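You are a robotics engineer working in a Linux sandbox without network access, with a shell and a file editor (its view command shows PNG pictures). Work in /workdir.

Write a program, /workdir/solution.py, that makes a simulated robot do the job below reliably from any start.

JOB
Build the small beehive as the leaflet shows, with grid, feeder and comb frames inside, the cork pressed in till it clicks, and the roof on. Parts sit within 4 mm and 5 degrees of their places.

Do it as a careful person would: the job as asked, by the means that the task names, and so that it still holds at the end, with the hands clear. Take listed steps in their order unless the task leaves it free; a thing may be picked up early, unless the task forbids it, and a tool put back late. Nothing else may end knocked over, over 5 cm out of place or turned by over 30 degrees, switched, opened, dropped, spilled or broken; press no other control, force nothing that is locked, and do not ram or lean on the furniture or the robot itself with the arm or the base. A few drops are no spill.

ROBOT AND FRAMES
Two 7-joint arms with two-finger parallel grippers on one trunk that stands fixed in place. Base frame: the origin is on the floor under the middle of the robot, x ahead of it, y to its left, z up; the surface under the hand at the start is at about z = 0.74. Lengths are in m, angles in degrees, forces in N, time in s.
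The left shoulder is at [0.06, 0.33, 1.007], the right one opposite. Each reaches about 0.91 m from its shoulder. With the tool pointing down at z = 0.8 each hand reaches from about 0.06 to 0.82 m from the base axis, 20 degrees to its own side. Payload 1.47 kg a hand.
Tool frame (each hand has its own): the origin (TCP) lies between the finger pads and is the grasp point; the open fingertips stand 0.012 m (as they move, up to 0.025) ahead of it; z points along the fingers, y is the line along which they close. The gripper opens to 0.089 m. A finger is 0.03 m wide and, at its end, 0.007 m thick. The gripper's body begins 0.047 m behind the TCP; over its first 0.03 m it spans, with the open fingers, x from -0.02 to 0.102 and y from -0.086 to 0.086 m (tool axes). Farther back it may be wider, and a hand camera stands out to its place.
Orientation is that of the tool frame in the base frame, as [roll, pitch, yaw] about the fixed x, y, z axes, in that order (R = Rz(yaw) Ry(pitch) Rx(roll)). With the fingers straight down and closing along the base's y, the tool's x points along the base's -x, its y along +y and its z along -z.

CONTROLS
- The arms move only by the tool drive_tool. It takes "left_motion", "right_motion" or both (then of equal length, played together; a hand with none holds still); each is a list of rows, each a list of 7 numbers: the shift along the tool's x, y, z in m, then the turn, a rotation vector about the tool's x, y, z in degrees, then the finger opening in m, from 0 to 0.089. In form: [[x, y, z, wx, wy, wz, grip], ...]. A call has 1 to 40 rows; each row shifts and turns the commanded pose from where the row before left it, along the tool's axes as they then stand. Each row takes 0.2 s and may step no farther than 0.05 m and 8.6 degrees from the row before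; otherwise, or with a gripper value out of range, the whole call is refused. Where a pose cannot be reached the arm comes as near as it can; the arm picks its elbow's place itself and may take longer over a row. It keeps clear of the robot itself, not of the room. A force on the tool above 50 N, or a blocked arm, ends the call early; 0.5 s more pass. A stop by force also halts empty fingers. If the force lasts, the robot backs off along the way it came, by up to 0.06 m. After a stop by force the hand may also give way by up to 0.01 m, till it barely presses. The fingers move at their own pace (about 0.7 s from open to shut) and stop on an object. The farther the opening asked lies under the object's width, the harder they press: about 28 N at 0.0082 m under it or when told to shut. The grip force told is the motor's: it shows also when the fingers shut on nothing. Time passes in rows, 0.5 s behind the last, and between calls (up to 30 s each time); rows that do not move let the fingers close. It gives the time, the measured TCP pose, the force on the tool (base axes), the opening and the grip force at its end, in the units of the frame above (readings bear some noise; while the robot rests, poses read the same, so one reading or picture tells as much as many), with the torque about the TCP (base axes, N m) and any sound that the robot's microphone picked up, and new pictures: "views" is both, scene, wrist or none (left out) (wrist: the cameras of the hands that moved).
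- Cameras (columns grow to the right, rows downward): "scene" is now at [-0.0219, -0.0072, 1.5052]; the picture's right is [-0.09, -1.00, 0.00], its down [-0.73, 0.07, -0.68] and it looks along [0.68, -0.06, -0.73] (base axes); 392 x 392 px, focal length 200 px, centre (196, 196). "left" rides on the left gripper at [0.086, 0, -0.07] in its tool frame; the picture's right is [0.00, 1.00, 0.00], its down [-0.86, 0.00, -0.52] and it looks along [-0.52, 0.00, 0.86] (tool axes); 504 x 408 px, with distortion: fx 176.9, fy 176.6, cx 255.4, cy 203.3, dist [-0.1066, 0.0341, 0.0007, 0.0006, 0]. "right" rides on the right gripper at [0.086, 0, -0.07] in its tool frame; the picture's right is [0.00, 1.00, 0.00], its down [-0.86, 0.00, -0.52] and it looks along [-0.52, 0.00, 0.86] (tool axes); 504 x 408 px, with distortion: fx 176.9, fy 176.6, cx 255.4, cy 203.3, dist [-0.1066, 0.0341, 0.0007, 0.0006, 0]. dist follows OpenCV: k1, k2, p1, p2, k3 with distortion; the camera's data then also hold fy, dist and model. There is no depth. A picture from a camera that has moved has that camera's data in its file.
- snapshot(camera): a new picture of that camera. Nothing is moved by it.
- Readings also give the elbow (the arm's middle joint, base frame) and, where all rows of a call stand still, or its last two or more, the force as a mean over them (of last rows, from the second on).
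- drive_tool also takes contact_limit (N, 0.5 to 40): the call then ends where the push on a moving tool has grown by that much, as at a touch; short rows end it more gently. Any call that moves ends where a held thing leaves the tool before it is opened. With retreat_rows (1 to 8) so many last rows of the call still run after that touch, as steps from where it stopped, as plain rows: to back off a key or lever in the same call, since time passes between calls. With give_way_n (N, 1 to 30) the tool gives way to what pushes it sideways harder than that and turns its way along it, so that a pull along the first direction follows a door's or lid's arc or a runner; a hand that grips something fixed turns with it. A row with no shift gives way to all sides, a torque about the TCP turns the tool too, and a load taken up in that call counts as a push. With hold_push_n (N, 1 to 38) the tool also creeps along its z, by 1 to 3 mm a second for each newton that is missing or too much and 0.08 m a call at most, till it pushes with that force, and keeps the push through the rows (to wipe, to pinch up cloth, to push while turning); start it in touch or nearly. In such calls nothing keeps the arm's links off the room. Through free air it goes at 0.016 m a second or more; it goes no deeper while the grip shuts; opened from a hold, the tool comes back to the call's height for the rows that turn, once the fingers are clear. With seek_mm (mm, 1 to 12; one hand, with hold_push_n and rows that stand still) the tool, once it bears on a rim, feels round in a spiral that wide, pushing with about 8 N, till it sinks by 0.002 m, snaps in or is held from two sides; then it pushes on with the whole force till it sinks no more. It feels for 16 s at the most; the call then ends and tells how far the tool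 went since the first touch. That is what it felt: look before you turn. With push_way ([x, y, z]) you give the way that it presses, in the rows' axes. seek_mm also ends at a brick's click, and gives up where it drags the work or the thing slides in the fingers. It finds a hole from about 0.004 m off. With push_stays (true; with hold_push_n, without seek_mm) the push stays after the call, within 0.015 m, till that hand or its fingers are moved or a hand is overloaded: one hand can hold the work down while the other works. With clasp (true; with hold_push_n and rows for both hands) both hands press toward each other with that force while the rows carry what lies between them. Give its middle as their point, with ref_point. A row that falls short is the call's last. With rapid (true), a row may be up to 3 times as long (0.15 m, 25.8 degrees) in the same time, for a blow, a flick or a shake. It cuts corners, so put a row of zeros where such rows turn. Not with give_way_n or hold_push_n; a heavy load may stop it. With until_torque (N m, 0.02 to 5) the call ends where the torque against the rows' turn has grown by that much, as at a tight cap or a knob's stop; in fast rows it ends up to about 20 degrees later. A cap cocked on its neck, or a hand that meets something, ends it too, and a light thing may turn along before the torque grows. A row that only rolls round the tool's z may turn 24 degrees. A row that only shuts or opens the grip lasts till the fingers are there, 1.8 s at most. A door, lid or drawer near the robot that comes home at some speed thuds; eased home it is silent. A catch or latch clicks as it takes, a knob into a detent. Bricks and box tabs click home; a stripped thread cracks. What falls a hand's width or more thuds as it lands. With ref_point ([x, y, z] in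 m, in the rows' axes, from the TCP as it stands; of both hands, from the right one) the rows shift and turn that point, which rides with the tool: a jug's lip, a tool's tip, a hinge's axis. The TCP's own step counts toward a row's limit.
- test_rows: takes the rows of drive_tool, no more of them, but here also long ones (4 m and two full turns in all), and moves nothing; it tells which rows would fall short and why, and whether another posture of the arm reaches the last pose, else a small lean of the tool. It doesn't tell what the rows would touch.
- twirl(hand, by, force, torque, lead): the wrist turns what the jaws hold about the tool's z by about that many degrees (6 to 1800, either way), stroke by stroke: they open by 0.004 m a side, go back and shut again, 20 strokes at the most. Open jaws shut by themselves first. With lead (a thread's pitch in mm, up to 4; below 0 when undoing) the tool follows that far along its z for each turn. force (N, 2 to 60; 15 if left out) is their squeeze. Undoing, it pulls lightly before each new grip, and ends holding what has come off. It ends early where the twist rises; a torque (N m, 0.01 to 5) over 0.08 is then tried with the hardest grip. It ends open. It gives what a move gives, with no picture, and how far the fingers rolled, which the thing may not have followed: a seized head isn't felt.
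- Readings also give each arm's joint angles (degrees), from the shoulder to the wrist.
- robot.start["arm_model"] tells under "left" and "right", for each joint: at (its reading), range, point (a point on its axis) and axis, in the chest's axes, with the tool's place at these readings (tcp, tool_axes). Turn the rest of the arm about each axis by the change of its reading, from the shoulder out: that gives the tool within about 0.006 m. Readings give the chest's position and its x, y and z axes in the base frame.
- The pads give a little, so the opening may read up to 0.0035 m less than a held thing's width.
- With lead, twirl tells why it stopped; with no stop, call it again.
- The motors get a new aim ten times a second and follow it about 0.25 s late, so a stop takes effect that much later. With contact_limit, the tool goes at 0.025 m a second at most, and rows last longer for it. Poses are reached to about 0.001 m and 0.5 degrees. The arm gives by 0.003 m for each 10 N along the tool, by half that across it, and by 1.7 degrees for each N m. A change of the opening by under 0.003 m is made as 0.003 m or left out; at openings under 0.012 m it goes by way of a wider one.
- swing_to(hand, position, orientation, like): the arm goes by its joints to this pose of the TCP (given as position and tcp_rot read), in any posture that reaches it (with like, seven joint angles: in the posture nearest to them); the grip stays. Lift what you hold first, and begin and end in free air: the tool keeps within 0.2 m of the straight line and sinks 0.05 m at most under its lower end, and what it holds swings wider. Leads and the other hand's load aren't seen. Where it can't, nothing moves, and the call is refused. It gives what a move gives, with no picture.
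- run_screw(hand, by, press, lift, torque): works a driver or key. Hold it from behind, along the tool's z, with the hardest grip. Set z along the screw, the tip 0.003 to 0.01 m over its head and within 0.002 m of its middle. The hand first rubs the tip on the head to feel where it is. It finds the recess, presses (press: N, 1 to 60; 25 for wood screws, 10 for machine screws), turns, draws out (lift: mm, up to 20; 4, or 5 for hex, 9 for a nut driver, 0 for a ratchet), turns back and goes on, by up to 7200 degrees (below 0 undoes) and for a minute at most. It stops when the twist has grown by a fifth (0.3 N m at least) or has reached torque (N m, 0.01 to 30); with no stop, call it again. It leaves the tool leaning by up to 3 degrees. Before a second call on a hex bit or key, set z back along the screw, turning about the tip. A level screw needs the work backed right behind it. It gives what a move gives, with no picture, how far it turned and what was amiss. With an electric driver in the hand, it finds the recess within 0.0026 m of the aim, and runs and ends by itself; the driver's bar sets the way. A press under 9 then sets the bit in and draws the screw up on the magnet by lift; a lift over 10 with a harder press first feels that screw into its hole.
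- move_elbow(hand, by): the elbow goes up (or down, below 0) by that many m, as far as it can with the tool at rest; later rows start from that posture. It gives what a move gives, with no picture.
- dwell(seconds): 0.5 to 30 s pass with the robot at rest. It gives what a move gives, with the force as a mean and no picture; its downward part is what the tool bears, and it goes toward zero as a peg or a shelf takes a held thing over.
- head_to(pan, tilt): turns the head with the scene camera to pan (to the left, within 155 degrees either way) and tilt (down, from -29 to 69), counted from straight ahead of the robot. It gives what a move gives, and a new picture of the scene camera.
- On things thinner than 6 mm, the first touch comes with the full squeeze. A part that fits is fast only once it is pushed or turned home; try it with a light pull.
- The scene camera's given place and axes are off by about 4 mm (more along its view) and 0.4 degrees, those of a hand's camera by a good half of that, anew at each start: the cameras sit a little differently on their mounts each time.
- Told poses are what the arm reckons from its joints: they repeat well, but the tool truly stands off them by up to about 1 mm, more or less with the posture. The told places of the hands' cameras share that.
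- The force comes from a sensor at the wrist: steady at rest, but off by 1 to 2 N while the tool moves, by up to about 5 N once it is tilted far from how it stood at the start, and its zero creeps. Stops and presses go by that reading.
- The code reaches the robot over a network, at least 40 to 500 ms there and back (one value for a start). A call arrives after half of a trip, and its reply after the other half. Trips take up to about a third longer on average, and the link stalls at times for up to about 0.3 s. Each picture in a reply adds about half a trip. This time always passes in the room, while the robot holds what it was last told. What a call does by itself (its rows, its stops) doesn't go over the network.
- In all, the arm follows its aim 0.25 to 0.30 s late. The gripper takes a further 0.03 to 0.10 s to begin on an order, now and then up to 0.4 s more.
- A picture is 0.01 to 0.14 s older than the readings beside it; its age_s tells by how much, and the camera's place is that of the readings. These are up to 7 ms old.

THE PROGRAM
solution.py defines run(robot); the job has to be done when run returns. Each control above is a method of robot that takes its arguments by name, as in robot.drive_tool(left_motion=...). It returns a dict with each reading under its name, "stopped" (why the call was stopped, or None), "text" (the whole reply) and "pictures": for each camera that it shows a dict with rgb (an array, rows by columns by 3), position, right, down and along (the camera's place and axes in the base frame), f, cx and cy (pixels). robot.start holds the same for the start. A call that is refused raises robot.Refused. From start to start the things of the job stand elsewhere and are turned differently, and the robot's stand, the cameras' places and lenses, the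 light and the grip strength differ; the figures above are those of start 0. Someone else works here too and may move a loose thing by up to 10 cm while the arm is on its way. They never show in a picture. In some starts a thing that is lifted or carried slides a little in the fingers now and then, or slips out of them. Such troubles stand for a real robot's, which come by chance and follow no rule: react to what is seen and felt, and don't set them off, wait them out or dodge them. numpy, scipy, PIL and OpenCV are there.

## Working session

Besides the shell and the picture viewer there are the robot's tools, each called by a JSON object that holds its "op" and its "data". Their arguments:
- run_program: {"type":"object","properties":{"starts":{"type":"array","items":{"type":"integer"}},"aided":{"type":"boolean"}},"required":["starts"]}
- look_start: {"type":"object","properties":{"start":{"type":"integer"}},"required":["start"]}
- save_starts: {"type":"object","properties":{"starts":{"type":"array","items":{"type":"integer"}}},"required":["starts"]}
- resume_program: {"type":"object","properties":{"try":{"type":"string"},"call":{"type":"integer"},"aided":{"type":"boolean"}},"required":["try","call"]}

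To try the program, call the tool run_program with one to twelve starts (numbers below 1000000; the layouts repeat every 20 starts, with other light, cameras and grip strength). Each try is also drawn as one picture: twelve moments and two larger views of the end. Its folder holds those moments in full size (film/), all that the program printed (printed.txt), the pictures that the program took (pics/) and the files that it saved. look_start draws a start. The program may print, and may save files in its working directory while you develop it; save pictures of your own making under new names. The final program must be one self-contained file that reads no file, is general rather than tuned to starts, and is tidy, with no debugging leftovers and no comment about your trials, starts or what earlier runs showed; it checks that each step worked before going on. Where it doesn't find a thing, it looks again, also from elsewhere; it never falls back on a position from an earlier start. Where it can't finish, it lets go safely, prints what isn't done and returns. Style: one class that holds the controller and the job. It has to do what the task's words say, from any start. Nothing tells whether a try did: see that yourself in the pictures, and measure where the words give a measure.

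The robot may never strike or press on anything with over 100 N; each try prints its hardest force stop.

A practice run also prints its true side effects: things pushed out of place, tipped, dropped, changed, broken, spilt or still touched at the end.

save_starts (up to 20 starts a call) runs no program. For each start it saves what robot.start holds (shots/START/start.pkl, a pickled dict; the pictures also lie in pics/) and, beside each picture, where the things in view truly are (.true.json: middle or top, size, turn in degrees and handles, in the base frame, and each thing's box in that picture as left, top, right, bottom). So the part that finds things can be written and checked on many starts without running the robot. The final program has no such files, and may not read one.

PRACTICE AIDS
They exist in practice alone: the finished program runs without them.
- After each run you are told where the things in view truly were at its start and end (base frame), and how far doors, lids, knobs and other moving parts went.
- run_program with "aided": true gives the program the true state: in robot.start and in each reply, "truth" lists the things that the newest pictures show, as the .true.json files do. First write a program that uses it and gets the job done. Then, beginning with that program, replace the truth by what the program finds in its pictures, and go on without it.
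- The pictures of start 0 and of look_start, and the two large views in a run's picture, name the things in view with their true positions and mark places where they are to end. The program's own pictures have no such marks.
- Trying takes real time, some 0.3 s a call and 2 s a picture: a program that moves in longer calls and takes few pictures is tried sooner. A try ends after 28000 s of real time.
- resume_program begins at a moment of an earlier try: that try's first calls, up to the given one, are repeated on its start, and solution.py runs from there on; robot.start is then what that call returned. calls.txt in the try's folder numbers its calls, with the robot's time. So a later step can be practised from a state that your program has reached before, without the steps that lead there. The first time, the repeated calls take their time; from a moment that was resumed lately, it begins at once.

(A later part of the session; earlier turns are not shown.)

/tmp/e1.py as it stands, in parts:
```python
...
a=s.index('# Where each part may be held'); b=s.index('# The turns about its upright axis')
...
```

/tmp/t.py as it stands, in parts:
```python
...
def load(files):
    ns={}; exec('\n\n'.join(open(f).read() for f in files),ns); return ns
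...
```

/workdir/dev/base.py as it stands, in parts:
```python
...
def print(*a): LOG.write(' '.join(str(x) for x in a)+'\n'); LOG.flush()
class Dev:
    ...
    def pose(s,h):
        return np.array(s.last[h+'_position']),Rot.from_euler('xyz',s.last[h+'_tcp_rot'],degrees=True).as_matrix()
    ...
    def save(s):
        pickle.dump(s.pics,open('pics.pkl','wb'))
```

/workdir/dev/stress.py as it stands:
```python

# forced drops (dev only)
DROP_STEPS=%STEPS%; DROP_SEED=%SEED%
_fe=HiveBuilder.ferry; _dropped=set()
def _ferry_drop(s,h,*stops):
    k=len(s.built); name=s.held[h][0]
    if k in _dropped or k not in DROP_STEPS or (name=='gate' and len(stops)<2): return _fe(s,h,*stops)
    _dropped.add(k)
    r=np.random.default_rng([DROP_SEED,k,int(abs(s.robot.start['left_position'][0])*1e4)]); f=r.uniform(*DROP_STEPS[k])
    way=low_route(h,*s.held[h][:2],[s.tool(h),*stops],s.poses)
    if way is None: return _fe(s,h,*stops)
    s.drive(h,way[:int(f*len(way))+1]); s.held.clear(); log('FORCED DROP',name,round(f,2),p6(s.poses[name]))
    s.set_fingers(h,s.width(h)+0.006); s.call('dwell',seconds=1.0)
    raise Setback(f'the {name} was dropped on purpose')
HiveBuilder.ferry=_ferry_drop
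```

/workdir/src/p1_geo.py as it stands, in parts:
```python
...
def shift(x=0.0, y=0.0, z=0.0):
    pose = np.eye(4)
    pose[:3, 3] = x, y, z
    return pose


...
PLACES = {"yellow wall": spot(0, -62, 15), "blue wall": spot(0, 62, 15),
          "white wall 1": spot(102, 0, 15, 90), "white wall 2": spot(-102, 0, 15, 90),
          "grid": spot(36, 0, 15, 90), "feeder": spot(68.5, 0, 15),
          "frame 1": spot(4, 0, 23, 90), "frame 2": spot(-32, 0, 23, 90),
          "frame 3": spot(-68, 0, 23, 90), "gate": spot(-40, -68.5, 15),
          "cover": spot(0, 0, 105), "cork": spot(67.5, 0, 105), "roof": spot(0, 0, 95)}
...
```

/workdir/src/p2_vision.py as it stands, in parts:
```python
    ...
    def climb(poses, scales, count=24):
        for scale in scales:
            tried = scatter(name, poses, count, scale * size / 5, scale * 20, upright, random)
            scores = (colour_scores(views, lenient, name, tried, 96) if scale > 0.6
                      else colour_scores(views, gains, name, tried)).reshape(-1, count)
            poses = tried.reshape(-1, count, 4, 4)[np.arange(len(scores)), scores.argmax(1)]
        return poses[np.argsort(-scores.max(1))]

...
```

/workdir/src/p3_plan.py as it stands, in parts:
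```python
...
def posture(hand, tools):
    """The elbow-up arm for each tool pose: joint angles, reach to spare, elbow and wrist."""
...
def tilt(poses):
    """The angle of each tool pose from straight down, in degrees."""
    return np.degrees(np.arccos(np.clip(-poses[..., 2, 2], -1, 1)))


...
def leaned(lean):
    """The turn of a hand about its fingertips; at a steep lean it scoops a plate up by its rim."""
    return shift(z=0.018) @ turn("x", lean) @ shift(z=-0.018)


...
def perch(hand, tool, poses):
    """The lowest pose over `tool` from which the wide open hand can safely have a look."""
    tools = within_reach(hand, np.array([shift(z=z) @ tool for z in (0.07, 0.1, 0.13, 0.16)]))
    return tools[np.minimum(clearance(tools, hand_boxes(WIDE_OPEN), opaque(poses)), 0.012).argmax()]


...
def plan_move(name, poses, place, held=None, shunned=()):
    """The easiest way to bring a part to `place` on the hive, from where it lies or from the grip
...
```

```bash
cd /workdir && cat dev/hook.py && cat dev/build.sh && cat dev/stress.sh && cat dev/ed.py
```

```text
# ===== dev logging =====
import pickle, time, traceback, os
np.set_printoptions(suppress=True,linewidth=200)
_LOG=open('log.txt','w'); _N=[0]; _T=[0.0]; _B=[None]; _M=[0]
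def log(*a): _LOG.write(f'[{_N[0]} {_T[0]:.0f}s] '+' '.join(str(x) for x in a)+'\n'); _LOG.flush()
def p6(T): return '('+' '.join(f'{v:.1f}' for v in np.r_[T[:3,3]*1000,Rotation.from_matrix(T[:3,:3]).as_rotvec(degrees=True)])+')'
def _wrap(name,after=None,before=None):
    if not hasattr(HiveBuilder,name): return
    f=getattr(HiveBuilder,name)
    def g(self,*a,**k):
        _B[0]=self
        c=before(self,*a,**k) if before else None
        r=f(self,*a,**k)
        if after: after(self,r,c,*a,**k)
        return r
    setattr(HiveBuilder,name,g)
class _Robot:
    def __init__(s,r): s._r=r; s.start=r.start; s.Refused=r.Refused
    def __getattr__(s,n):
        def f(**k):
            _N[0]+=1
            try: r=getattr(s._r,n)(**k)
            except s.Refused as e: log('REFUSED',n,e); raise
            _T[0]=r.get('time_s',_T[0]); _X['last']=n
            if n=='test_rows': log('   test',r['text'][:200].replace('\n',' / ')); return r
            h=k.get('hand') or ('left' if 'left_motion' in k else 'right' if 'right_motion' in k else None)
            odd=[l for l in r['text'].split('\n') if l and not l.startswith(('left_','right_','chest','head pan','time_s','stops so far','left joints allow','right joints allow'))]
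            if h: log('   .',n[:5],h[0],len(k.get(h+'_motion',[])),{a:b for a,b in k.items() if np.isscalar(b) and a!='hand'} or '',r[h+'_position'],'F',r[h+'_force'],'M',r[h+'_moment'],'w',r[h+'_grip_width'])
            if r['stopped'] or (odd and n not in('snapshot','head_to')): log('   . !' if len(odd)==1 and 'as much as was asked' in odd[0] else '  !',' / '.join(odd).replace('; the commanded pose now lies on the row\'s line, as far along as the tool got','')[:500],[x for x in r if x not in s.start and not x.startswith(('left','right','stop'))])
            if n=='snapshot': _X.setdefault('truth',[]).append(r.get('truth') or [])
            return r
        return f
_X={}
def _pack(views): return [{**{k:v for k,v in w.items() if k not in('likeness','image')},'image':np.clip(w['image']+.5,0,255).astype(np.uint8)} for w in views]
def _state(s): return {k:__import__('copy').deepcopy(v) for k,v in vars(s).items() if k not in('robot','reading')}
_ag=agreement; _S={}
def agreement(views,name,poses,*a):
    r=_ag(views,name,poses,*a); _S[name]=r; _S['views']=[v['pose'] for v in views]; _S['poses']=poses; return r
def _m_after(s,r,c,names,views,*a,**k):
    names=list(names)[::-1]
    if len(views)>3: return
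    _M[0]+=1
    pickle.dump({'views':_pack(views),'posed':_S['views'],'fitted':_S['poses'],'before':c,'after':_state(s),'names':names,'reading':{k:v for k,v in s.reading.items() if k!='pictures'},'args':(a,k)},open(f'm{_M[0]:03d}.pkl','wb'))
    log(f' m{_M[0]}',''.join(v['camera'][0] for v in views),*[f'| {n} {_S.get(n) or 0:.2f} {p6(inverse(c["poses"][n])@_S["poses"][n])}' for n in names],'' if r else 'FAIL')
_wrap('measure',_m_after,lambda s,*a,**k:_state(s))
def _f_after(s,r,c,name,views,*a,**k):
    if _X.get('fv') is not views:
        _X['fv']=views; _M[0]+=1; pickle.dump({'views':_pack(views),'before':c,'after':_state(s),'names':[name],'args':(a,k),'reading':{k:v for k,v in s.reading.items() if k!='pictures'}},open(f'm{_M[0]:03d}.pkl','wb'))
    log(f' find m{_M[0]}',name,r,p6(s.poses[name]@shift(*model(name)['middle'])) if r else '',f'{_ag(views,name,s.poses) or 0:.2f}' if r else '')
_wrap('find',_f_after,lambda s,*a,**k:_state(s))
_wrap('calibrate',lambda s,r,c,v:log(' mounts',*[p6(m) for m in s.mounts.values()]))
_wrap('lower',lambda s,r,c,h,n,seat,*a,**k:log(' lower',n,'from',c,'to',p6(inverse(seat)@s.poses[n]),'F',s.reading[h+'_force']),lambda s,h,n,seat,*a,**k:p6(inverse(seat)@s.poses[n]))
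_TN={'hive floor':'hive','yellow hive wall':'yellow wall','blue hive wall':'blue wall','white hive wall':'white wall','red queen grid':'grid','comb frame':'frame','green entrance gate':'gate','bee feeder':'feeder','inner cover':'cover','hive roof':'roof','cork':'cork'}
def _truth(s,n,place):
    th=sum(_X.get('truth',[])[-2:],[]); H=[t for t in th if t['name']=='hive floor']; P=[t for t in th if _TN.get(t['name'])==kind(n)]
    if not H or not P: return '-'
    h=s.poses['hive'].copy(); h[:3,3]=np.array(H[0]['centre'])-h[:3,:3]@model('hive')['middle']; h[2,3]=TABLE
    t=min(P,key=lambda t:length(np.array(t['centre'])-middle(n,s.poses[n])))
    return f"{((apply(inverse(h@place),np.array(t['centre']))-model(n)['middle'])*1000).round(1)} yaw {(t['yaw']-H[0]['yaw']+45)%90-45:.0f} tilt {t.get('tilt')}"
_wrap('in_place',lambda s,r,c,n,place,slack=1:log('INPLACE' if 1<slack<2 else ' seated' if _X.get('last')=='snapshot' else ' felt',n,r,p6(inverse(s.poses['hive']@place)@s.poses[n]),'truth',_truth(s,n,place)))
_wrap('take',lambda s,r,c,n,g:log(' took',n,'w',s.width(g.hand),'force',s.reading[g.hand+'_grasp_force']))
def _step(s,step,*a):
    if len(s.built)>LAST: raise Setback('enough')
    log('STEP',step,'cpu',round(time.process_time())); pickle.dump(_state(s),open(f'state{_N[0]}.pkl','wb'))
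_wrap('install',None,_step)
_pm=plan_move
def plan_move(name,poses,place,*a,**k):
    p=_pm(name,poses,place,*a,**k)
    log(' plan',name,f'{p.cost:.1f}',*[f'{g.hand} w{g.width*1000:.0f} lean{g.lean} {p6(g.pose)}' for g in p.grips]); return p
_lr=low_route
def low_route(hand,*a):
    w=_lr(hand,*a); log(' route',None if w is None else len(w)); return w
_wrap('swing',None,lambda s,h,g:distance(s.tool(h),g)<0.004 and angle_between(s.tool(h),g)<3 and log(' drift',(posture(h,g)['joints']-s.reading[h+'_joint angles']).round()))
def _la(s,*a): pickle.dump(_state(s),open(f'state{_N[0]}.pkl','wb'))
_wrap('look_again',None,_la)
_si=Setback.__init__
def _sinit(self,*a): _si(self,*a); log('SETBACK',*a)
Setback.__init__=_sinit
RESUME=None; LOOK=True; LAST=99
def run(robot):
    b=HiveBuilder(_Robot(robot))
    if RESUME:
        vars(b).update(pickle.loads(RESUME)); HiveBuilder.survey=lambda s:s.look_again(list(PLACES)[len(s.built)]) if LOOK else None
    try: b.run()
    except Exception: log(traceback.format_exc()); print(traceback.format_exc()[-600:])
    log('END',b.built,'cpu',round(time.process_time()))
#!/bin/bash
# build.sh dev [statefile] | final
cd /workdir
python3 - "$@" <<'P'
import sys,glob
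s='\n\n'.join(open(f).read() for f in sorted(glob.glob('src/p*.py')))
if sys.argv[1]=='dev':
    s+=open('dev/hook.py').read()
    if len(sys.argv)>2: s+='\nRESUME=%r\n'%open(sys.argv[2],'rb').read()
compile(s,'solution.py','exec')
open('solution.py','w').write(s); print(len(s.split('\n')),'lines')
P
#!/bin/bash
# stress.sh "{2:(0.3,0.7)}" seed [state]: dev build that drops the parts of these steps on the way to the hive
cd /workdir; dev/build.sh dev $3; sed "s/%STEPS%/$1/; s/%SEED%/$2/" dev/stress.py >> solution.py
"""tiny edit helper: sub(file, old, new)"""
import re
def path(f): 
    import glob
    return glob.glob(f'/workdir/src/p{f}*.py')[0] if isinstance(f,int) else f
def sub(f,old,new):
    p=path(f); s=open(p).read()
    assert s.count(old)==1,(s.count(old),old)
    open(p,'w').write(s.replace(old,new))
def fun(f,name,new):
    """replace a function or method by name"""
    p=path(f); L=open(p).read().split('\n')
    i=[k for k,l in enumerate(L) if re.match(rf'\s{{0,4}}def {name}\(',l)]; assert len(i)==1,(name,i); i=i[0]
    ind=len(L[i])-len(L[i].lstrip()); j=i+1
    while j<len(L) and (not L[j].strip() or len(L[j])-len(L[j].lstrip())>ind): j+=1
    if new:
        while not L[j-1].strip(): j-=1
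    open(p,'w').write('\n'.join(L[:i]+(new.strip('\n').split('\n') if new else [])+L[j:]))
```

```bash
cd /workdir && grep -n -B6 -A3 "leant" runs/014_start4/log.txt | cut -c1-330 | head -40; echo ------; grep -n -B8 -A4 "leant" runs/026_start8/log.txt | cut -c1-330 | head -50; cat dev/vis.py | head -40
```

```text
156-[134 282s]    . drive l 1 {'contact_limit': 15} [0.6098, 0.2848, 0.8491] F [0.3, -0.3, -0.9] M [0.05, 0.05, 0.01] w 0.008
157-[135 284s]    . drive l 10  [0.6094, 0.2858, 1.0595] F [0.2, -0.1, -1.2] M [0.01, 0.05, 0.01] w 0.008
158-[135 284s]  plan white wall 2 0.0 left w8 lean0 (-0.0 0.0 78.8 0.0 180.0 0.0)
159-[136 288s]    . swing l 0  [0.4855, -0.0654, 1.061] F [0.6, -0.1, -0.6] M [0.01, 0.1, 0.01] w 0.008
160-[137 291s]    . drive l 10  [0.4852, -0.0643, 0.9811] F [0.2, 0.0, -1.0] M [-0.01, 0.05, 0.01] w 0.008
161-[138 295s]    . swing r 0  [0.3042, -0.0909, 1.0604] F [0.4, 0.5, 0.2] M [-0.01, 0.04, -0.05] w 0.0889
162:[138 295s]   ! the right upper arm leant on something, up to 16 N / stops so far: 1 / stopped (right hand): the arm was blocked (upper arm on something outside); the commanded pose is now the measured one ['the right upper arm leant on something, up to 16 N', 'stops so far']
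163-[139 297s]    . drive r 10  [0.3017, -0.088, 1.0449] F [0.2, 0.2, 0.9] M [-0.01, 0.07, -0.04] w 0.0889
164-[140 297s]    test every row is in reach
165-[142 297s]  m20 lr | white wall 2 0.83 (1.7 0.0 0.5 0.0 -0.5 0.0) | hive 0.85 (-0.5 -0.3 0.0 0.0 0.0 0.1) 
------
55-[65 1174s]  find m3 roof True (696.6 -431.2 774.5 -0.0 -0.0 -171.5) 0.84
56-[65 1174s]  find m3 cover True (446.3 -293.1 754.1 -61.2 -169.2 0.1) 0.87
57-[65 1174s] INPLACE cover False (-96.5 179.9 -78.6 -171.6 -53.6 -0.1) truth [ -95.4  178.9 -103.7] yaw 34 tilt 180
58-[65 1174s]  plan cover 17.0 right w6 lean38 (9.4 -76.8 3.0 -88.7 -17.7 17.7) left w22 lean0 (5.4 -0.0 36.2 -178.5 0.0 23.5)
59-[66 1188s]    . swing r 0  [0.3424, -0.4856, 1.0604] F [-0.6, -0.4, 0.1] M [0.03, -0.09, 0.01] w 0.0883
60-[67 1191s]    . swing r 0  [0.3858, -0.4504, 1.0604] F [-1.3, -0.9, -0.1] M [0.11, -0.17, 0.03] w 0.0883
61-[68 1194s]    . swing r 0  [0.4293, -0.4152, 1.0603] F [-2.0, -1.2, 0.1] M [0.1, -0.18, 0.04] w 0.0883
62-[69 1196s]    . drive r 10  [0.4297, -0.4166, 1.0582] F [-2.0, -0.5, -0.3] M [0.06, -0.2, -0.01] w 0.0883
63:[69 1196s]   ! the right forearm leant on something, up to 28 N / stopped in row 1 (right hand): the arm was blocked (forearm on something outside); the commanded pose is now the measured one ['the right forearm leant on something, up to 28 N']
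64-[69 1196s] SETBACK the right hand was held up
65-[70 1198s]    . swing r 0  [0.3, -0.5204, 1.0604] F [0.6, 0.1, 0.1] M [-0.03, 0.09, 0.0] w 0.0883
66-[73 1202s]    . swing l 0  [0.4205, 0.3997, 0.9997] F [0.3, -0.3, 0.3] M [0.02, 0.03, 0.0] w 0.089
67-[75 1205s]    . swing l 0  [0.6008, 0.3598, 1.0001] F [0.1, 0.3, 0.2] M [-0.06, -0.03, 0.0] w 0.089
import numpy as np, cv2, pickle, json
def K(p): return np.array([[p['f'],0,p['cx']],[0,p.get('fy',p['f']),p['cy']],[0,0,1.]])
def axes(p): return np.array([p['right'],p['down'],p['along']],float)
def proj(p,X):
    c=(np.asarray(X,float)-np.array(p['position']))@axes(p).T
    x=c[...,0]/c[...,2]; y=c[...,1]/c[...,2]
    if 'dist' in p:
        k1,k2,p1,p2,k3=p['dist']; r=x*x+y*y; g=1+k1*r+k2*r*r+k3*r**3
        x,y=x*g+2*p1*x*y+p2*(r+2*x*x), y*g+p1*(r+2*y*y)+2*p2*x*y
    return np.stack([p['f']*x+p['cx'],p.get('fy',p['f'])*y+p['cy']],-1)
def ray(p,uv):
    n=cv2.undistortPointsIter(np.array(uv,float).reshape(-1,1,2),K(p),np.array(p.get('dist',np.zeros(5)),float),None,None,(3,50,1e-9)).reshape(-1,2)
    return np.c_[n,np.ones(len(n))]@axes(p)
def ortho(p,o,u,v,w,h,res):
    a=(np.arange(int(w/res))*res-w/2); b=(np.arange(int(h/res))*res-h/2)
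    X=np.array(o)+a[None,:,None]*np.array(u)+b[:,None,None]*np.array(v)
    m=proj(p,X).astype(np.float32)
    return cv2.remap(p['rgb'],m[...,0],m[...,1],cv2.INTER_CUBIC)
def save(n,im): cv2.imwrite('/workdir/view/'+n+'.png',np.ascontiguousarray(im[...,::-1]) if im.ndim==3 else im)
def grid(ims,c):
    ims=list(ims)
    while len(ims)%c: ims.append(np.zeros_like(ims[0]))
    return np.vstack([np.hstack(ims[i:i+c]) for i in range(0,len(ims),c)])
def load(run): return pickle.load(open(f'/workdir/runs/{run}/pics.pkl','rb'))
def up(im,f): return cv2.resize(np.ascontiguousarray(im),None,fx=f,fy=f,interpolation=cv2.INTER_CUBIC)
```

```bash
cd /workdir && python3 -c "
from PIL import Image
ims=[Image.open(f'shots/{i}/pics/000_scene.png') for i in range(20)]
W=Image.new('RGB',(392*5,392*4))
for k,i in enumerate(ims): W.paste(i,((k%5)*392,(k//5)*392))
W.save('view/a.png')"
```

```text
(no output)
```

View /workdir/view/a.png

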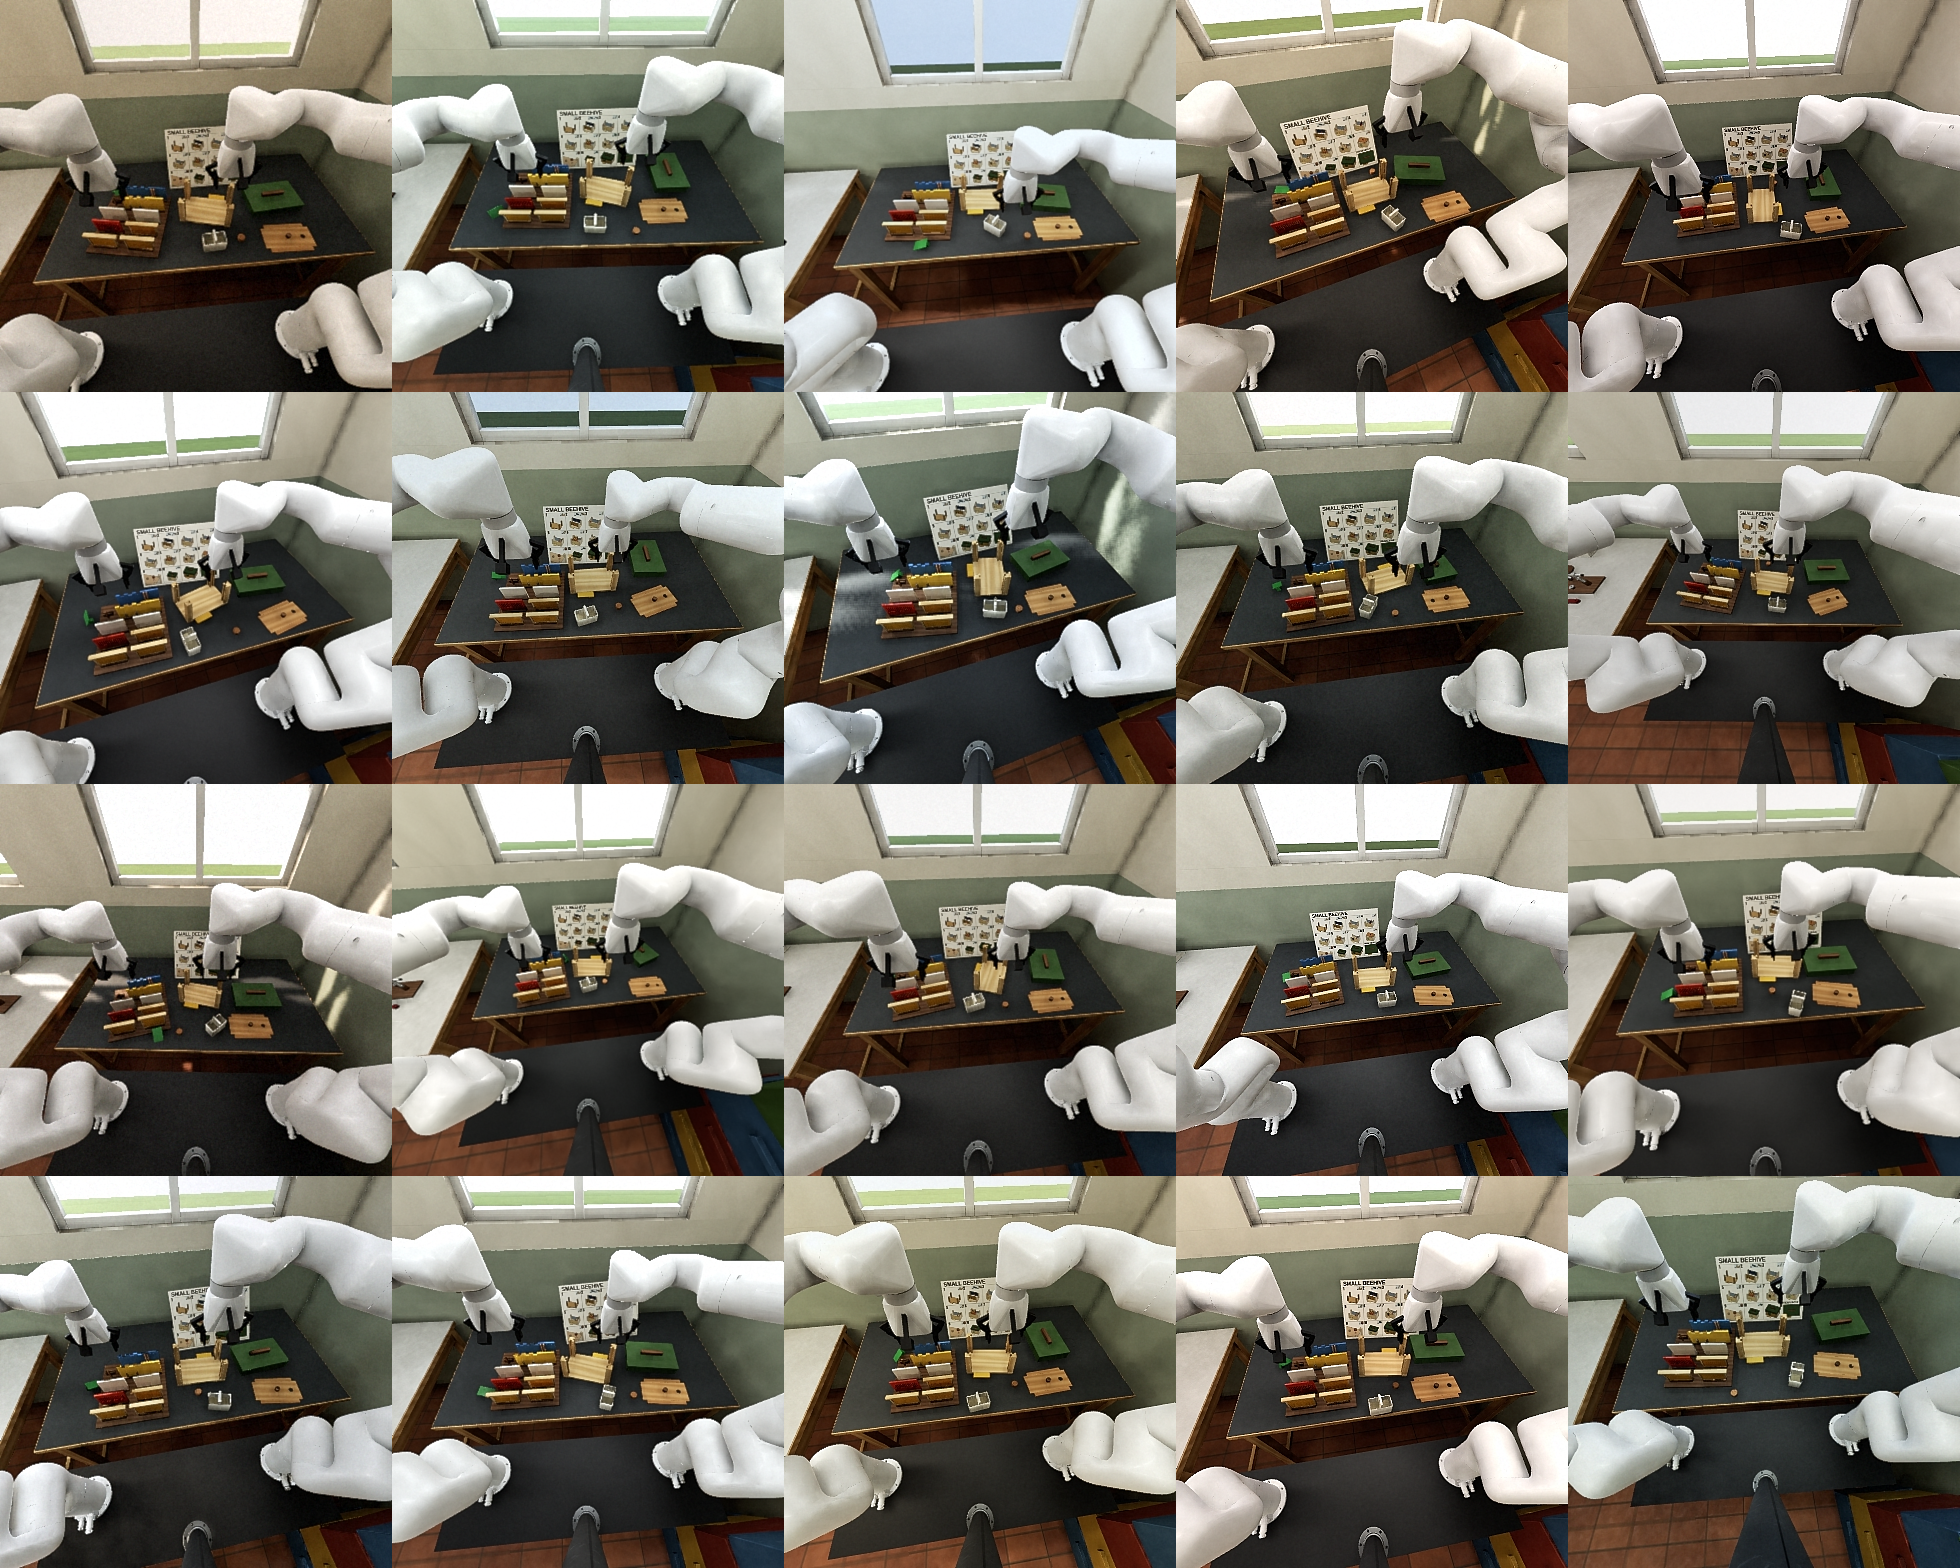

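```bash
cd /workdir && ls runs/026_start8 runs/026_start8/film; sed -n 60,75p runs/026_start8/calls.txt | cut -c1-400; cat runs/026_start8/printed.txt | head -20
```

```text
runs/026_start8:
calls.txt
film
film.png
log.txt
m001.pkl
m002.pkl
m003.pkl
m004.pkl
m005.pkl
m006.pkl
m007.pkl
m008.pkl
m009.pkl
pics
printed.txt
solution.py
state0.pkl
state102.pkl
state135.pkl
state32.pkl
state35.pkl
state69.pkl

runs/026_start8/film:
00_0s.png
01_52s.png
02_143s.png
03_236s.png
04_362s.png
05_560s.png
06_769s.png
07_1002s.png
08_1121s.png
09_1200s.png
10_1352s.png
11_1444s.png
60 157.9 s snapshot
61 158.4 s snapshot
62 162.0 s drive_tool
63 164.8 s swing_to
64 168.1 s drive_tool
65 169.7 s drive_tool
66 172.6 s swing_to
67 174.9 s swing_to
68 177.5 s swing_to
69 180.4 s drive_tool
70 180.7 s snapshot
71 182.6 s drive_tool
72 184.9 s drive_tool
73 185.2 s snapshot
74 188.3 s drive_tool
75 189.6 s drive_tool
Setback: the cover has moved.
Setback: the right hand was held up.
Setback: the cover has moved.
Setback: the cover has moved.
Setback: the cover has moved.
Stopped: the cover could not be built in. Not done: cover, cork, roof.
```

```bash
cd /workdir/dev && ls; cat mc.py | head -60
```

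```text
acc.py
b1.py
b2.py
ba.py
ba2.py
ba3.py
base.py
big.py
build.sh
c1.py
c2.py
c3.py
cases.txt
ck.py
ck2.py
ck3.py
col1.py
col2.py
col3.py
cols.pkl
cols2.pkl
cols3.pkl
cr.py
dims.py
e1.py
e2.py
e3.py
e4.py
e5.py
e6.py
e7.py
e8.py
ed.py
exp.sh
fs.py
hook.py
lay.py
lg.sh
m1.py
m2.pkl
m2.py
m2v.py
m3.pkl
m3.py
m4.py
m5.py
mc.py
mv.py
q1.py
q10.py
q2.py
q3.py
q4.py
q5.py
q5b.py
q6.py
q7.py
q8.py
q9.py
sb.py
slips.py
sm.sh
src_bak1
src_bak2
src_bak3
src_bak4
src_bak5
src_bak6
stress.py
stress.sh
sv.py
t1.py
t10.py
t2.py
t3.py
t4.py
t5.py
t6.py
t7.py
t8.py
t9.py
tr.py
vis.py
x1.py
x2.py
y1.py
y2.py
ylib.py
z1.py
z2.py
zf.py
zm.py
zp.py
zz.py
"""offline: share of random flat-lying parts that have a plan"""
from t4 import *
r=np.random.default_rng(int(sys.argv[1]))
for name in sys.argv[2:]:
    res=[]; t0=time.time()
    for k in range(16):
        s=[0,1,6,19,9,5][k%6]; T=world(s); T.pop('leaflet')
        for n in PLACES:
            if n==name: break
            T[n]=T['hive']@PLACES[n]
        if name not in T: continue
        a,b=T[name][:3,3],T['hive'][:3,3]
        while True:
            c=a+(b-a)*r.uniform()+r.normal(size=3)*0.06
            P=shift(*c)@turn('z',r.uniform(0,360))@turn('y' if name=='feeder' and k%2 else 'x',r.choice([90,-90]))@shift(*-model(name)['middle'])
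            P[2,3]+=TABLE-apply(P,model(name)['corners'])[:,2].min()
            cl=clearance(P,model(name)['boxes'],opaque(without(T,name)))[0]
            if cl>0.002: break
        T[name]=P; p=plan_move(name,T,PLACES[name])
        res.append(f'{cl*1000:.0f}:{p.cost:.1f}'+''.join(f'{g.hand[0]}{g.width*1000:.0f}' for g in p.grips))
    print(name,*res,round((time.time()-t0)/16,1),'s',flush=True)
```

```bash
cd /workdir/dev && export OMP_NUM_THREADS=1 OPENBLAS_NUM_THREADS=1 PYTHONPATH=.:$PYTHONPATH; cat t4.py | head -30; cat > w1.py <<'E'
from t4 import *
import pickle
S=pickle.load(open('../runs/026_start8/state69.pkl','rb'))
P=S['poses']
p=plan_move('cover',P,PLACES['cover'],shunned=S['shunned'][:-1])
g=p.grips[0]
t=P['cover']@g.pose@leaned(g.lean)
pe=perch('right',t@shift(z=-0.05),P)
for w in climb('right',pe)[[0,-1]]:
    a=posture('right',w); print(w[:3,3],tilt(w),a)
a=posture('right',t); print(t[:3,3],a)
T=S['table']; print(T.min(0),T.max(0))
import glob
for f in sorted(glob.glob('../runs/02[0-3]_start*')):
    s=sorted(glob.glob(f+'/state*.pkl'))[0]; T=pickle.load(open(s,'rb'))['table']
    r=cv2.minAreaRect(np.float32(T[:,:2])); print(f,np.round(cv2.boxPoints(r),2).tolist())
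E
python3 w1.py
```

```text
from tr import *
GATES={4:([799.7,185.1,755.2],[-85.2,-89.3,-115.4]),9:([691.8,347.4,754.2],[-79.3,-84.6,-109.1]),11:([729.6,61.5,752.7],[103.5,-12.2,-92.5]),19:([640.4,221.4,744.5],[66.5,-3,-9.7])}
def world(s):
    th=sum([json.load(open(f'/workdir/shots/{s}/pics/000_{c}.true.json'))['things'] for c in('scene','right','left')],[])
    T=truth_poses(th); T['rack']=T['grid']@inverse(spot(-74,-66,15)); T['rack'][2,3]=TABLE
    T.update({k:T['rack']@spot(*v,15) for k,v in SLOTS.items()})
    if 'leaflet' not in T: T['leaflet']=shift(*T['hive'][:3,3])@shift(0.2)@turn('z',-90)@shift(0,-.018-.076)@turn('x',-30)
    if s in GATES: T['gate']=nudge([*np.array(GATES[s][0])*MM,*np.radians(GATES[s][1])])@shift(*-model('gate')['middle'])
    return T
if __name__=='__main__':
  for s in map(int,sys.argv[1:]):
    T=world(s); t0=time.time(); line=f'{s}: '; left=list(PLACES)
    for slot,place in PLACES.items():
        c=[n for n in left if kind(n)==kind(slot) and n in T]
        if not c: continue
        pl={n:plan_move(n,T,place) for n in c}; n=min(pl,key=lambda n:pl[n].cost); p=pl[n]; left.remove(n)
        line+=f'{n[:2]}{n[-1]} {p.cost:.1f} '+'>'.join(f'{g.hand[0]}{tilt(at@g.pose):.0f}'+(f'w{g.width*1000:.0f}' if n=='gate' else '')+('L' if g.lean else '') for g,at in zip(p.grips,(T[n],T['hive']@p.place)))+'|'
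        T[n]=T['hive']@p.place
    print(line,round(time.time()-t0),flush=True)
[ 0.36290561 -0.36470729  0.87513246] 51.89513299040003 {'joints': array([-24.7906903 , -40.53917195,  -0.        , 179.11899762,  83.77509447,  38.77598588, 149.12300612]), 'spare': np.float64(0.5052639480052104), 'elbow': array([-0.07667879, -0.26687248,  1.26382506]), 'wrist': array([ 0.18181993, -0.38626469,  1.05823968])}
[ 0.42964742 -0.41562282  1.06      ] 51.89513299040003 {'joints': array([ -34.5028817 ,  -41.0464468 ,   -0.        ,  152.5024417 ,   55.20196902,   55.40069402, -177.03608862]), 'spare': np.float64(0.3683652010177196), 'elbow': array([-0.06593927, -0.24343501,  1.26248208]), 'wrist': array([ 0.22014912, -0.4400793 ,  1.20932296])}
[ 0.39332052 -0.34434743  0.77427732] {'joints': array([-18.67973007,  -0.59787322,  -0.        , 167.70287883, 122.09202818,  43.68629163, 106.76760975]), 'spare': np.float64(0.4461364597480423), 'elbow': array([ 0.10684801, -0.34583871,  1.30056377]), 'wrist': array([ 0.25083855, -0.39452004,  0.98395946])}
[ 0.36 -0.76  0.74] [1.04 0.56 0.74]
../runs/020_start0 [[0.3199999928474426, -0.7599999904632568], [0.9800000190734863, -0.7599999904632568], [0.9800000190734863, 0.5600000023841858], [0.3199999928474426, 0.5600000023841858]]
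../runs/020_start10 [[0.25999999046325684, -0.6600000262260437], [0.9399999976158142, -0.6600000262260437], [0.9399999976158142, 0.6600000262260437], [0.25999999046325684, 0.6600000262260437]]
../runs/020_start11 [[0.36000001430511475, -0.7599999904632568], [1.0399999618530273, -0.7599999904632568], [1.0399999618530273, 0.5600000023841858], [0.36000001430511475, 0.5600000023841858]]
../runs/020_start2 [[0.41999998688697815, 0.5600000023841858], [0.41999998688697815, -0.7599999904632568], [1.0800000429153442, -0.7599999904632568], [1.0800000429153442, 0.5600000023841858]]
../runs/020_start3 [[0.25999999046325684, -0.800000011920929], [0.9399999976158142, -0.800000011920929], [0.9399999976158142, 0.46000000834465027], [0.25999999046325684, 0.46000000834465027]]
../runs/020_start4 [[0.36000001430511475, -0.7599999904632568], [1.0399999618530273, -0.7599999904632568], [1.0399999618530273, 0.5600000023841858], [0.36000001430511475, 0.5600000023841858]]
../runs/020_start5 [[0.25999999046325684, -0.800000011920929], [0.9399999976158142, -0.800000011920929], [0.9399999976158142, 0.46000000834465027], [0.25999999046325684, 0.46000000834465027]]
../runs/020_start7 [[0.25999999046325684, -0.800000011920929], [0.9399999976158142, -0.800000011920929], [0.9399999976158142, 0.46000000834465027], [0.25999999046325684, 0.46000000834465027]]
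../runs/020_start8 [[0.36000001430511475, -0.7599999904632568], [1.0399999618530273, -0.7599999904632568], [1.0399999618530273, 0.5600000023841858], [0.36000001430511475, 0.5600000023841858]]
../runs/020_start9 [[0.25999999046325684, -0.7200000286102295], [0.9399999976158142, -0.7200000286102295], [0.9399999976158142, 0.6200000047683716], [0.25999999046325684, 0.6200000047683716]]
../runs/021_start6 [[0.25999999046325684, -0.699999988079071], [0.9399999976158142, -0.699999988079071], [0.9399999976158142, 0.6200000047683716], [0.25999999046325684, 0.6200000047683716]]
../runs/022_start1 [[0.25999999046325684, -0.7599999904632568], [0.9399999976158142, -0.7599999904632568], [0.9399999976158142, 0.5600000023841858], [0.25999999046325684, 0.5600000023841858]]
../runs/022_start12 [[0.36000001430511475, -0.7599999904632568], [1.0399999618530273, -0.7599999904632568], [1.0399999618530273, 0.5600000023841858], [0.36000001430511475, 0.5600000023841858]]
../runs/022_start13 [[0.36000001430511475, -0.7599999904632568], [1.0399999618530273, -0.7599999904632568], [1.0399999618530273, 0.5600000023841858], [0.36000001430511475, 0.5600000023841858]]
../runs/022_start14 [[0.36000001430511475, -0.7599999904632568], [1.0399999618530273, -0.7599999904632568], [1.0399999618530273, 0.5600000023841858], [0.36000001430511475, 0.5600000023841858]]
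../runs/022_start6 [[0.25999999046325684, -0.7200000286102295], [0.9399999976158142, -0.7200000286102295], [0.9399999976158142, 0.6200000047683716], [0.25999999046325684, 0.6200000047683716]]
../runs/023_start15 [[0.25999999046325684, -0.7599999904632568], [0.9399999976158142, -0.7599999904632568], [0.9399999976158142, 0.5600000023841858], [0.25999999046325684, 0.5600000023841858]]
../runs/023_start16 [[0.25999999046325684, -0.7200000286102295], [0.9399999976158142, -0.7200000286102295], [0.9399999976158142, 0.6200000047683716], [0.25999999046325684, 0.6200000047683716]]
../runs/023_start17 [[0.25999999046325684, -0.7599999904632568], [0.9399999976158142, -0.7599999904632568], [0.9399999976158142, 0.5600000023841858], [0.25999999046325684, 0.5600000023841858]]
../runs/023_start18 [[0.3199999928474426, -0.800000011920929], [0.9800000190734863, -0.800000011920929], [0.9800000190734863, 0.5199999809265137], [0.3199999928474426, 0.5199999809265137]]
../runs/023_start19 [[0.2199999988079071, -0.7200000286102295], [0.8799999952316284, -0.7200000286102295], [0.8799999952316284, 0.6200000047683716], [0.2199999988079071, 0.6200000047683716]]
```

View /workdir/runs/026_start8/film/09_1200s.png

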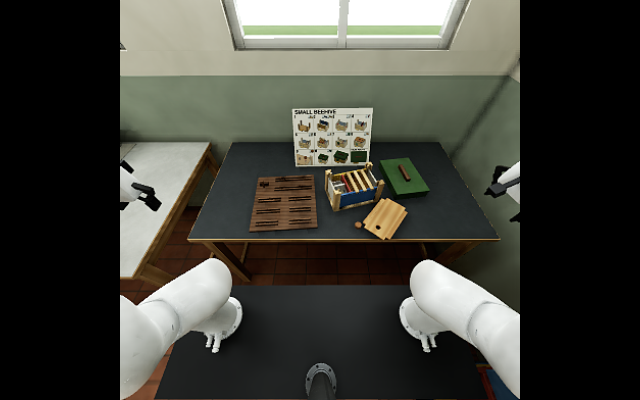

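```bash
cd /workdir && cat dev/exp.sh dev/x1.py | head -50; grep -n "BACK_LEAN" dev/src_bak*/p3_plan.py | grep "= "; cat dev/base.py | head -50
```

```text
#!/bin/bash
# exp.sh script.py [state]: dev build whose run() is the script's experiment(b)
cd /workdir; dev/build.sh dev $2; cat dev/$1 >> solution.py; echo 'HiveBuilder.run=experiment' >> solution.py

def _ho(self,name,giver,taker):
    goal=meeting(giver,taker)@giver.pose
    log('joints',self.reading[giver.hand+'_joint angles'],posture(giver.hand,goal)['joints'].round())
    way=between(self.tool(giver.hand),shift(*(goal[:3,3]-self.tool(giver.hand)[:3,3]))@self.tool(giver.hand),0.02)
    self.measure([name],self.look(giver.hand))
    for i in range(0,len(way),6):
        self.drive(giver.hand,way[i:i+6]); self.measure([name],self.look(giver.hand))
    _ho0(self,name,giver,taker)
_ho0=HiveBuilder.hand_over; HiveBuilder.hand_over=_ho
_in0=HiveBuilder.install
def _in(self,step):
    try: _in0(self,step)
    except Setback:
        if self.held: raise
HiveBuilder.install=_in
dev/src_bak4/p3_plan.py:6:BACK_LEAN = 42
dev/src_bak4/p3_plan.py:79:    possible = ((arm["spare"] > margin) & (arm["joints"][..., 1] > -BACK_LEAN) & (elbow < 170)
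dev/src_bak4/p3_plan.py:94:        outward = (np.maximum(-BACK_LEAN - arm["joints"][..., 1], 0) * 3 * MM
dev/src_bak4/p3_plan.py:272:    costs[posture(hand, shift(z=0.08) @ tools)["joints"][:, 1] < -BACK_LEAN] = np.inf
dev/src_bak5/p3_plan.py:6:BACK_LEAN = 42
dev/src_bak5/p3_plan.py:113:    possible = ((arm["spare"] > margin) & (arm["joints"][..., 1] > -BACK_LEAN) & (elbow < 170)
dev/src_bak5/p3_plan.py:139:        outward = (np.maximum(-BACK_LEAN - arm["joints"][..., 1], 0) * 3 * MM
dev/src_bak5/p3_plan.py:383:    costs[posture(hand, shift(z=0.08) @ tools)["joints"][:, 1] < -BACK_LEAN] = np.inf
dev/src_bak6/p3_plan.py:6:BACK_LEAN = 42
dev/src_bak6/p3_plan.py:113:    possible = ((arm["spare"] > margin) & (arm["joints"][..., 1] > -BACK_LEAN) & (elbow < 170)
dev/src_bak6/p3_plan.py:139:        outward = (np.maximum(-BACK_LEAN - arm["joints"][..., 1], 0) * 3 * MM
dev/src_bak6/p3_plan.py:383:    costs[posture(hand, shift(z=0.08) @ tools)["joints"][:, 1] < -BACK_LEAN] = np.inf
import numpy as np, pickle, cv2
from scipy.spatial.transform import Rotation as Rot
CAM_P=np.array([0.086,0,-0.07])
CAM_R=np.array([[0,1,0],[-0.8563,0,-0.5165],[-0.5165,0,0.8563]]).T
def unit(v): v=np.asarray(v,float); return v/np.linalg.norm(v)
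def down(yaw):
    return Rot.from_euler('z',yaw,degrees=True).as_matrix()@np.diag([-1.,1,-1])
def cam_pose(eye,target,right):
    a=unit(np.array(target)-np.array(eye)); r=np.array(right,float); r=unit(r-a*(r@a)); d=np.cross(a,r)
    R=np.column_stack([r,d,a])@CAM_R.T
    return np.array(eye)-R@CAM_P,R
LOG=open('log.txt','w')
def print(*a): LOG.write(' '.join(str(x) for x in a)+'\n'); LOG.flush()
class Dev:
    def __init__(s,robot):
        s.r=robot; s.last=robot.start; s.n=0
        s.cmd={h:s.pose(h) for h in('left','right')}
        s.grip={h:min(0.089,s.last[h+'_grip_width']) for h in('left','right')}
        s.pics=[]
    def pose(s,h):
        return np.array(s.last[h+'_position']),Rot.from_euler('xyz',s.last[h+'_tcp_rot'],degrees=True).as_matrix()
    def rows(s,h,p,R,g=None,step=0.04,ang=8):
        p0,R0=s.cmd[h]
        rv=Rot.from_matrix(R0.T@R).as_rotvec()
        n=max(1,int(np.ceil(max(np.linalg.norm(p-p0)/step,np.degrees(np.linalg.norm(rv))/ang))))
        if g is not None: s.grip[h]=g
        out=[]
        for i in range(n):
            Ri=R0@Rot.from_rotvec(rv*i/n).as_matrix()
            out.append([float(x) for x in [*(Ri.T@(p-p0)/n),*np.degrees(rv/n),s.grip[h]]])
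        s.cmd[h]=(np.array(p,float),R)
        return out
    def go(s,h,p,R=None,g=None,step=0.04,ang=8,**k):
        if R is None: R=s.cmd[h][1]
        p=np.array(p,float)
        rows=s.rows(h,p,R,g,step,ang)
        for i in range(0,len(rows),40):
            s.last=s.r.drive_tool(**{h+'_motion':rows[i:i+40]},**k)
            if s.last['stopped']: break
        q,Q=s.pose(h)
        e=np.degrees(Rot.from_matrix(Q@R.T).as_rotvec())
        print(h,'t',s.last['time_s'],'at',q,'err',np.round((q-p)*1000,1),np.round(e,1),'F',s.last[h+'_force'],'w',s.last[h+'_grip_width'],s.last['stopped'],s.last[h+'_joint angles'])
        if s.last['stopped'] or np.linalg.norm(q-p)>0.004: print(s.last['text']); s.cmd[h]=(q,Q)
        return s.last
    def snap(s,c,tag=''):
        r=s.r.snapshot(camera=c); p=r['pictures'][c]; p['truth']=r.get('truth'); p['tag']=tag; p['cam']=c
        if c!='scene': p['tool']=s.pose(c); p['w']=s.last[c+'_grip_width']
        s.pics.append(p); return p
    def look(s,h,eye,target,right,tag=''):
        s.go(h,*cam_pose(eye,target,right)); return s.snap(h,tag)
```

```bash
cd /workdir && sed -n 526,534p runs/026_start8/calls.txt; cat > solution.py <<'E'
import numpy as np, pickle, cv2
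def run(robot):
    s=robot.start
    for k in ('right_position','right_tcp_rot','right_joint angles','right_elbow'): print(k,s[k])
    P=[robot.head_to(pan=p,tilt=t)['pictures']['scene'] for p,t in((-60,30),(-100,30),(-150,30),(150,30),(100,30),(60,30))]
    pickle.dump(P,open('P.pkl','wb'))
    I=[cv2.resize(p['rgb'][...,::-1],None,fx=1.5,fy=1.5) for p in P]
    cv2.imwrite('around.png',np.vstack([np.hstack(I[:3]),np.hstack(I[3:])]))
E
```

```text
526 1171.2 s drive_tool
527 1173.8 s swing_to
528 1188.0 s swing_to
529 1191.1 s swing_to
530 1194.2 s swing_to
531 1196.1 s drive_tool
532 1198.2 s swing_to
533 1199.5 s head_to
534 1200.0 s snapshot
```

{"op": "resume_program", "data": {"try": "026_start8", "call": 531, "aided": true}}

```text
start 8: the program ran to its end; ended at 1211 s after 6 calls; force stops 0; side effects: none; picture: runs/027_start8/film.png
truly, at the start (base frame, m): hive floor middle [0.642, -0.154, 0.807], turned 104.0 degrees; yellow hive wall middle [0.627, 0.14, 0.8], turned -86.0 degrees; blue hive wall middle [0.691, 0.144, 0.8], turned -86.0 degrees; white hive wall middle [0.55, 0.249, 0.8], turned -86.0 degrees; white hive wall middle [0.561, 0.101, 0.8], turned -86.0 degrees; red queen grid middle [0.485, 0.244, 0.799], turned -86.0 degrees; comb frame middle [0.495, 0.097, 0.796], turned -86.0 degrees; comb frame middle [0.419, 0.24, 0.796], turned -86.0 degrees; comb frame middle [0.429, 0.092, 0.796], turned -86.0 degrees; green entrance gate middle [0.653, 0.401, 0.745], turned -66.0 degrees; bee feeder middle [0.453, -0.052, 0.782], turned -120.0 degrees; inner cover middle [0.47, -0.436, 0.753], turned 93.0 degrees; hive roof middle [0.698, -0.433, 0.775], turned -172.0 degrees; cork middle [0.413, -0.169,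 0.752], turned -138.0 degrees; panel board middle [0.556, 0.175, 0.771], turned -86.0 degrees
truly, at the end (base frame, m): hive floor middle [0.608, -0.149, 0.807], turned 106.0 degrees; yellow hive wall middle [0.655, -0.135, 0.8], turned 106.0 degrees; blue hive wall middle [0.537, -0.168, 0.8], turned 106.0 degrees; white hive wall middle [0.622, -0.252, 0.8], turned -164.0 degrees; white hive wall middle [0.567, -0.054, 0.8], turned -165.0 degrees; red queen grid middle [0.585, -0.119, 0.799], turned -164.0 degrees; comb frame middle [0.594, -0.148, 0.804], turned -165.0 degrees; comb frame middle [0.613, -0.217, 0.804], turned -165.0 degrees; comb frame middle [0.603, -0.183, 0.804], turned -164.0 degrees; bee feeder middle [0.578, -0.089, 0.797], turned 106.0 degrees; inner cover middle [0.447, -0.293, 0.753], turned 140.0 degrees; hive roof middle [0.698, -0.433, 0.775], turned -172.0 degrees; cork middle [0.41, -0.166, 0.752], turned -140.0 degrees
right_position [0.4298, -0.4166, 1.0582]
right_tcp_rot [128.5, 0.2, 117.2]
right_joint angles [14.8, -55.3, -39.4, 156.6, 8.5, 33.1, -144.5]
right_elbow [-0.1418, -0.4179, 1.2069]
```

```bash
cd /workdir; ls runs/027_start8; cat runs/027_start8/printed.txt
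```

```text
P.pkl
around.png
calls.txt
film
film.png
pics
printed.txt
solution.py
right_position [0.4298, -0.4166, 1.0582]
right_tcp_rot [128.5, 0.2, 117.2]
right_joint angles [14.8, -55.3, -39.4, 156.6, 8.5, 33.1, -144.5]
right_elbow [-0.1418, -0.4179, 1.2069]
```

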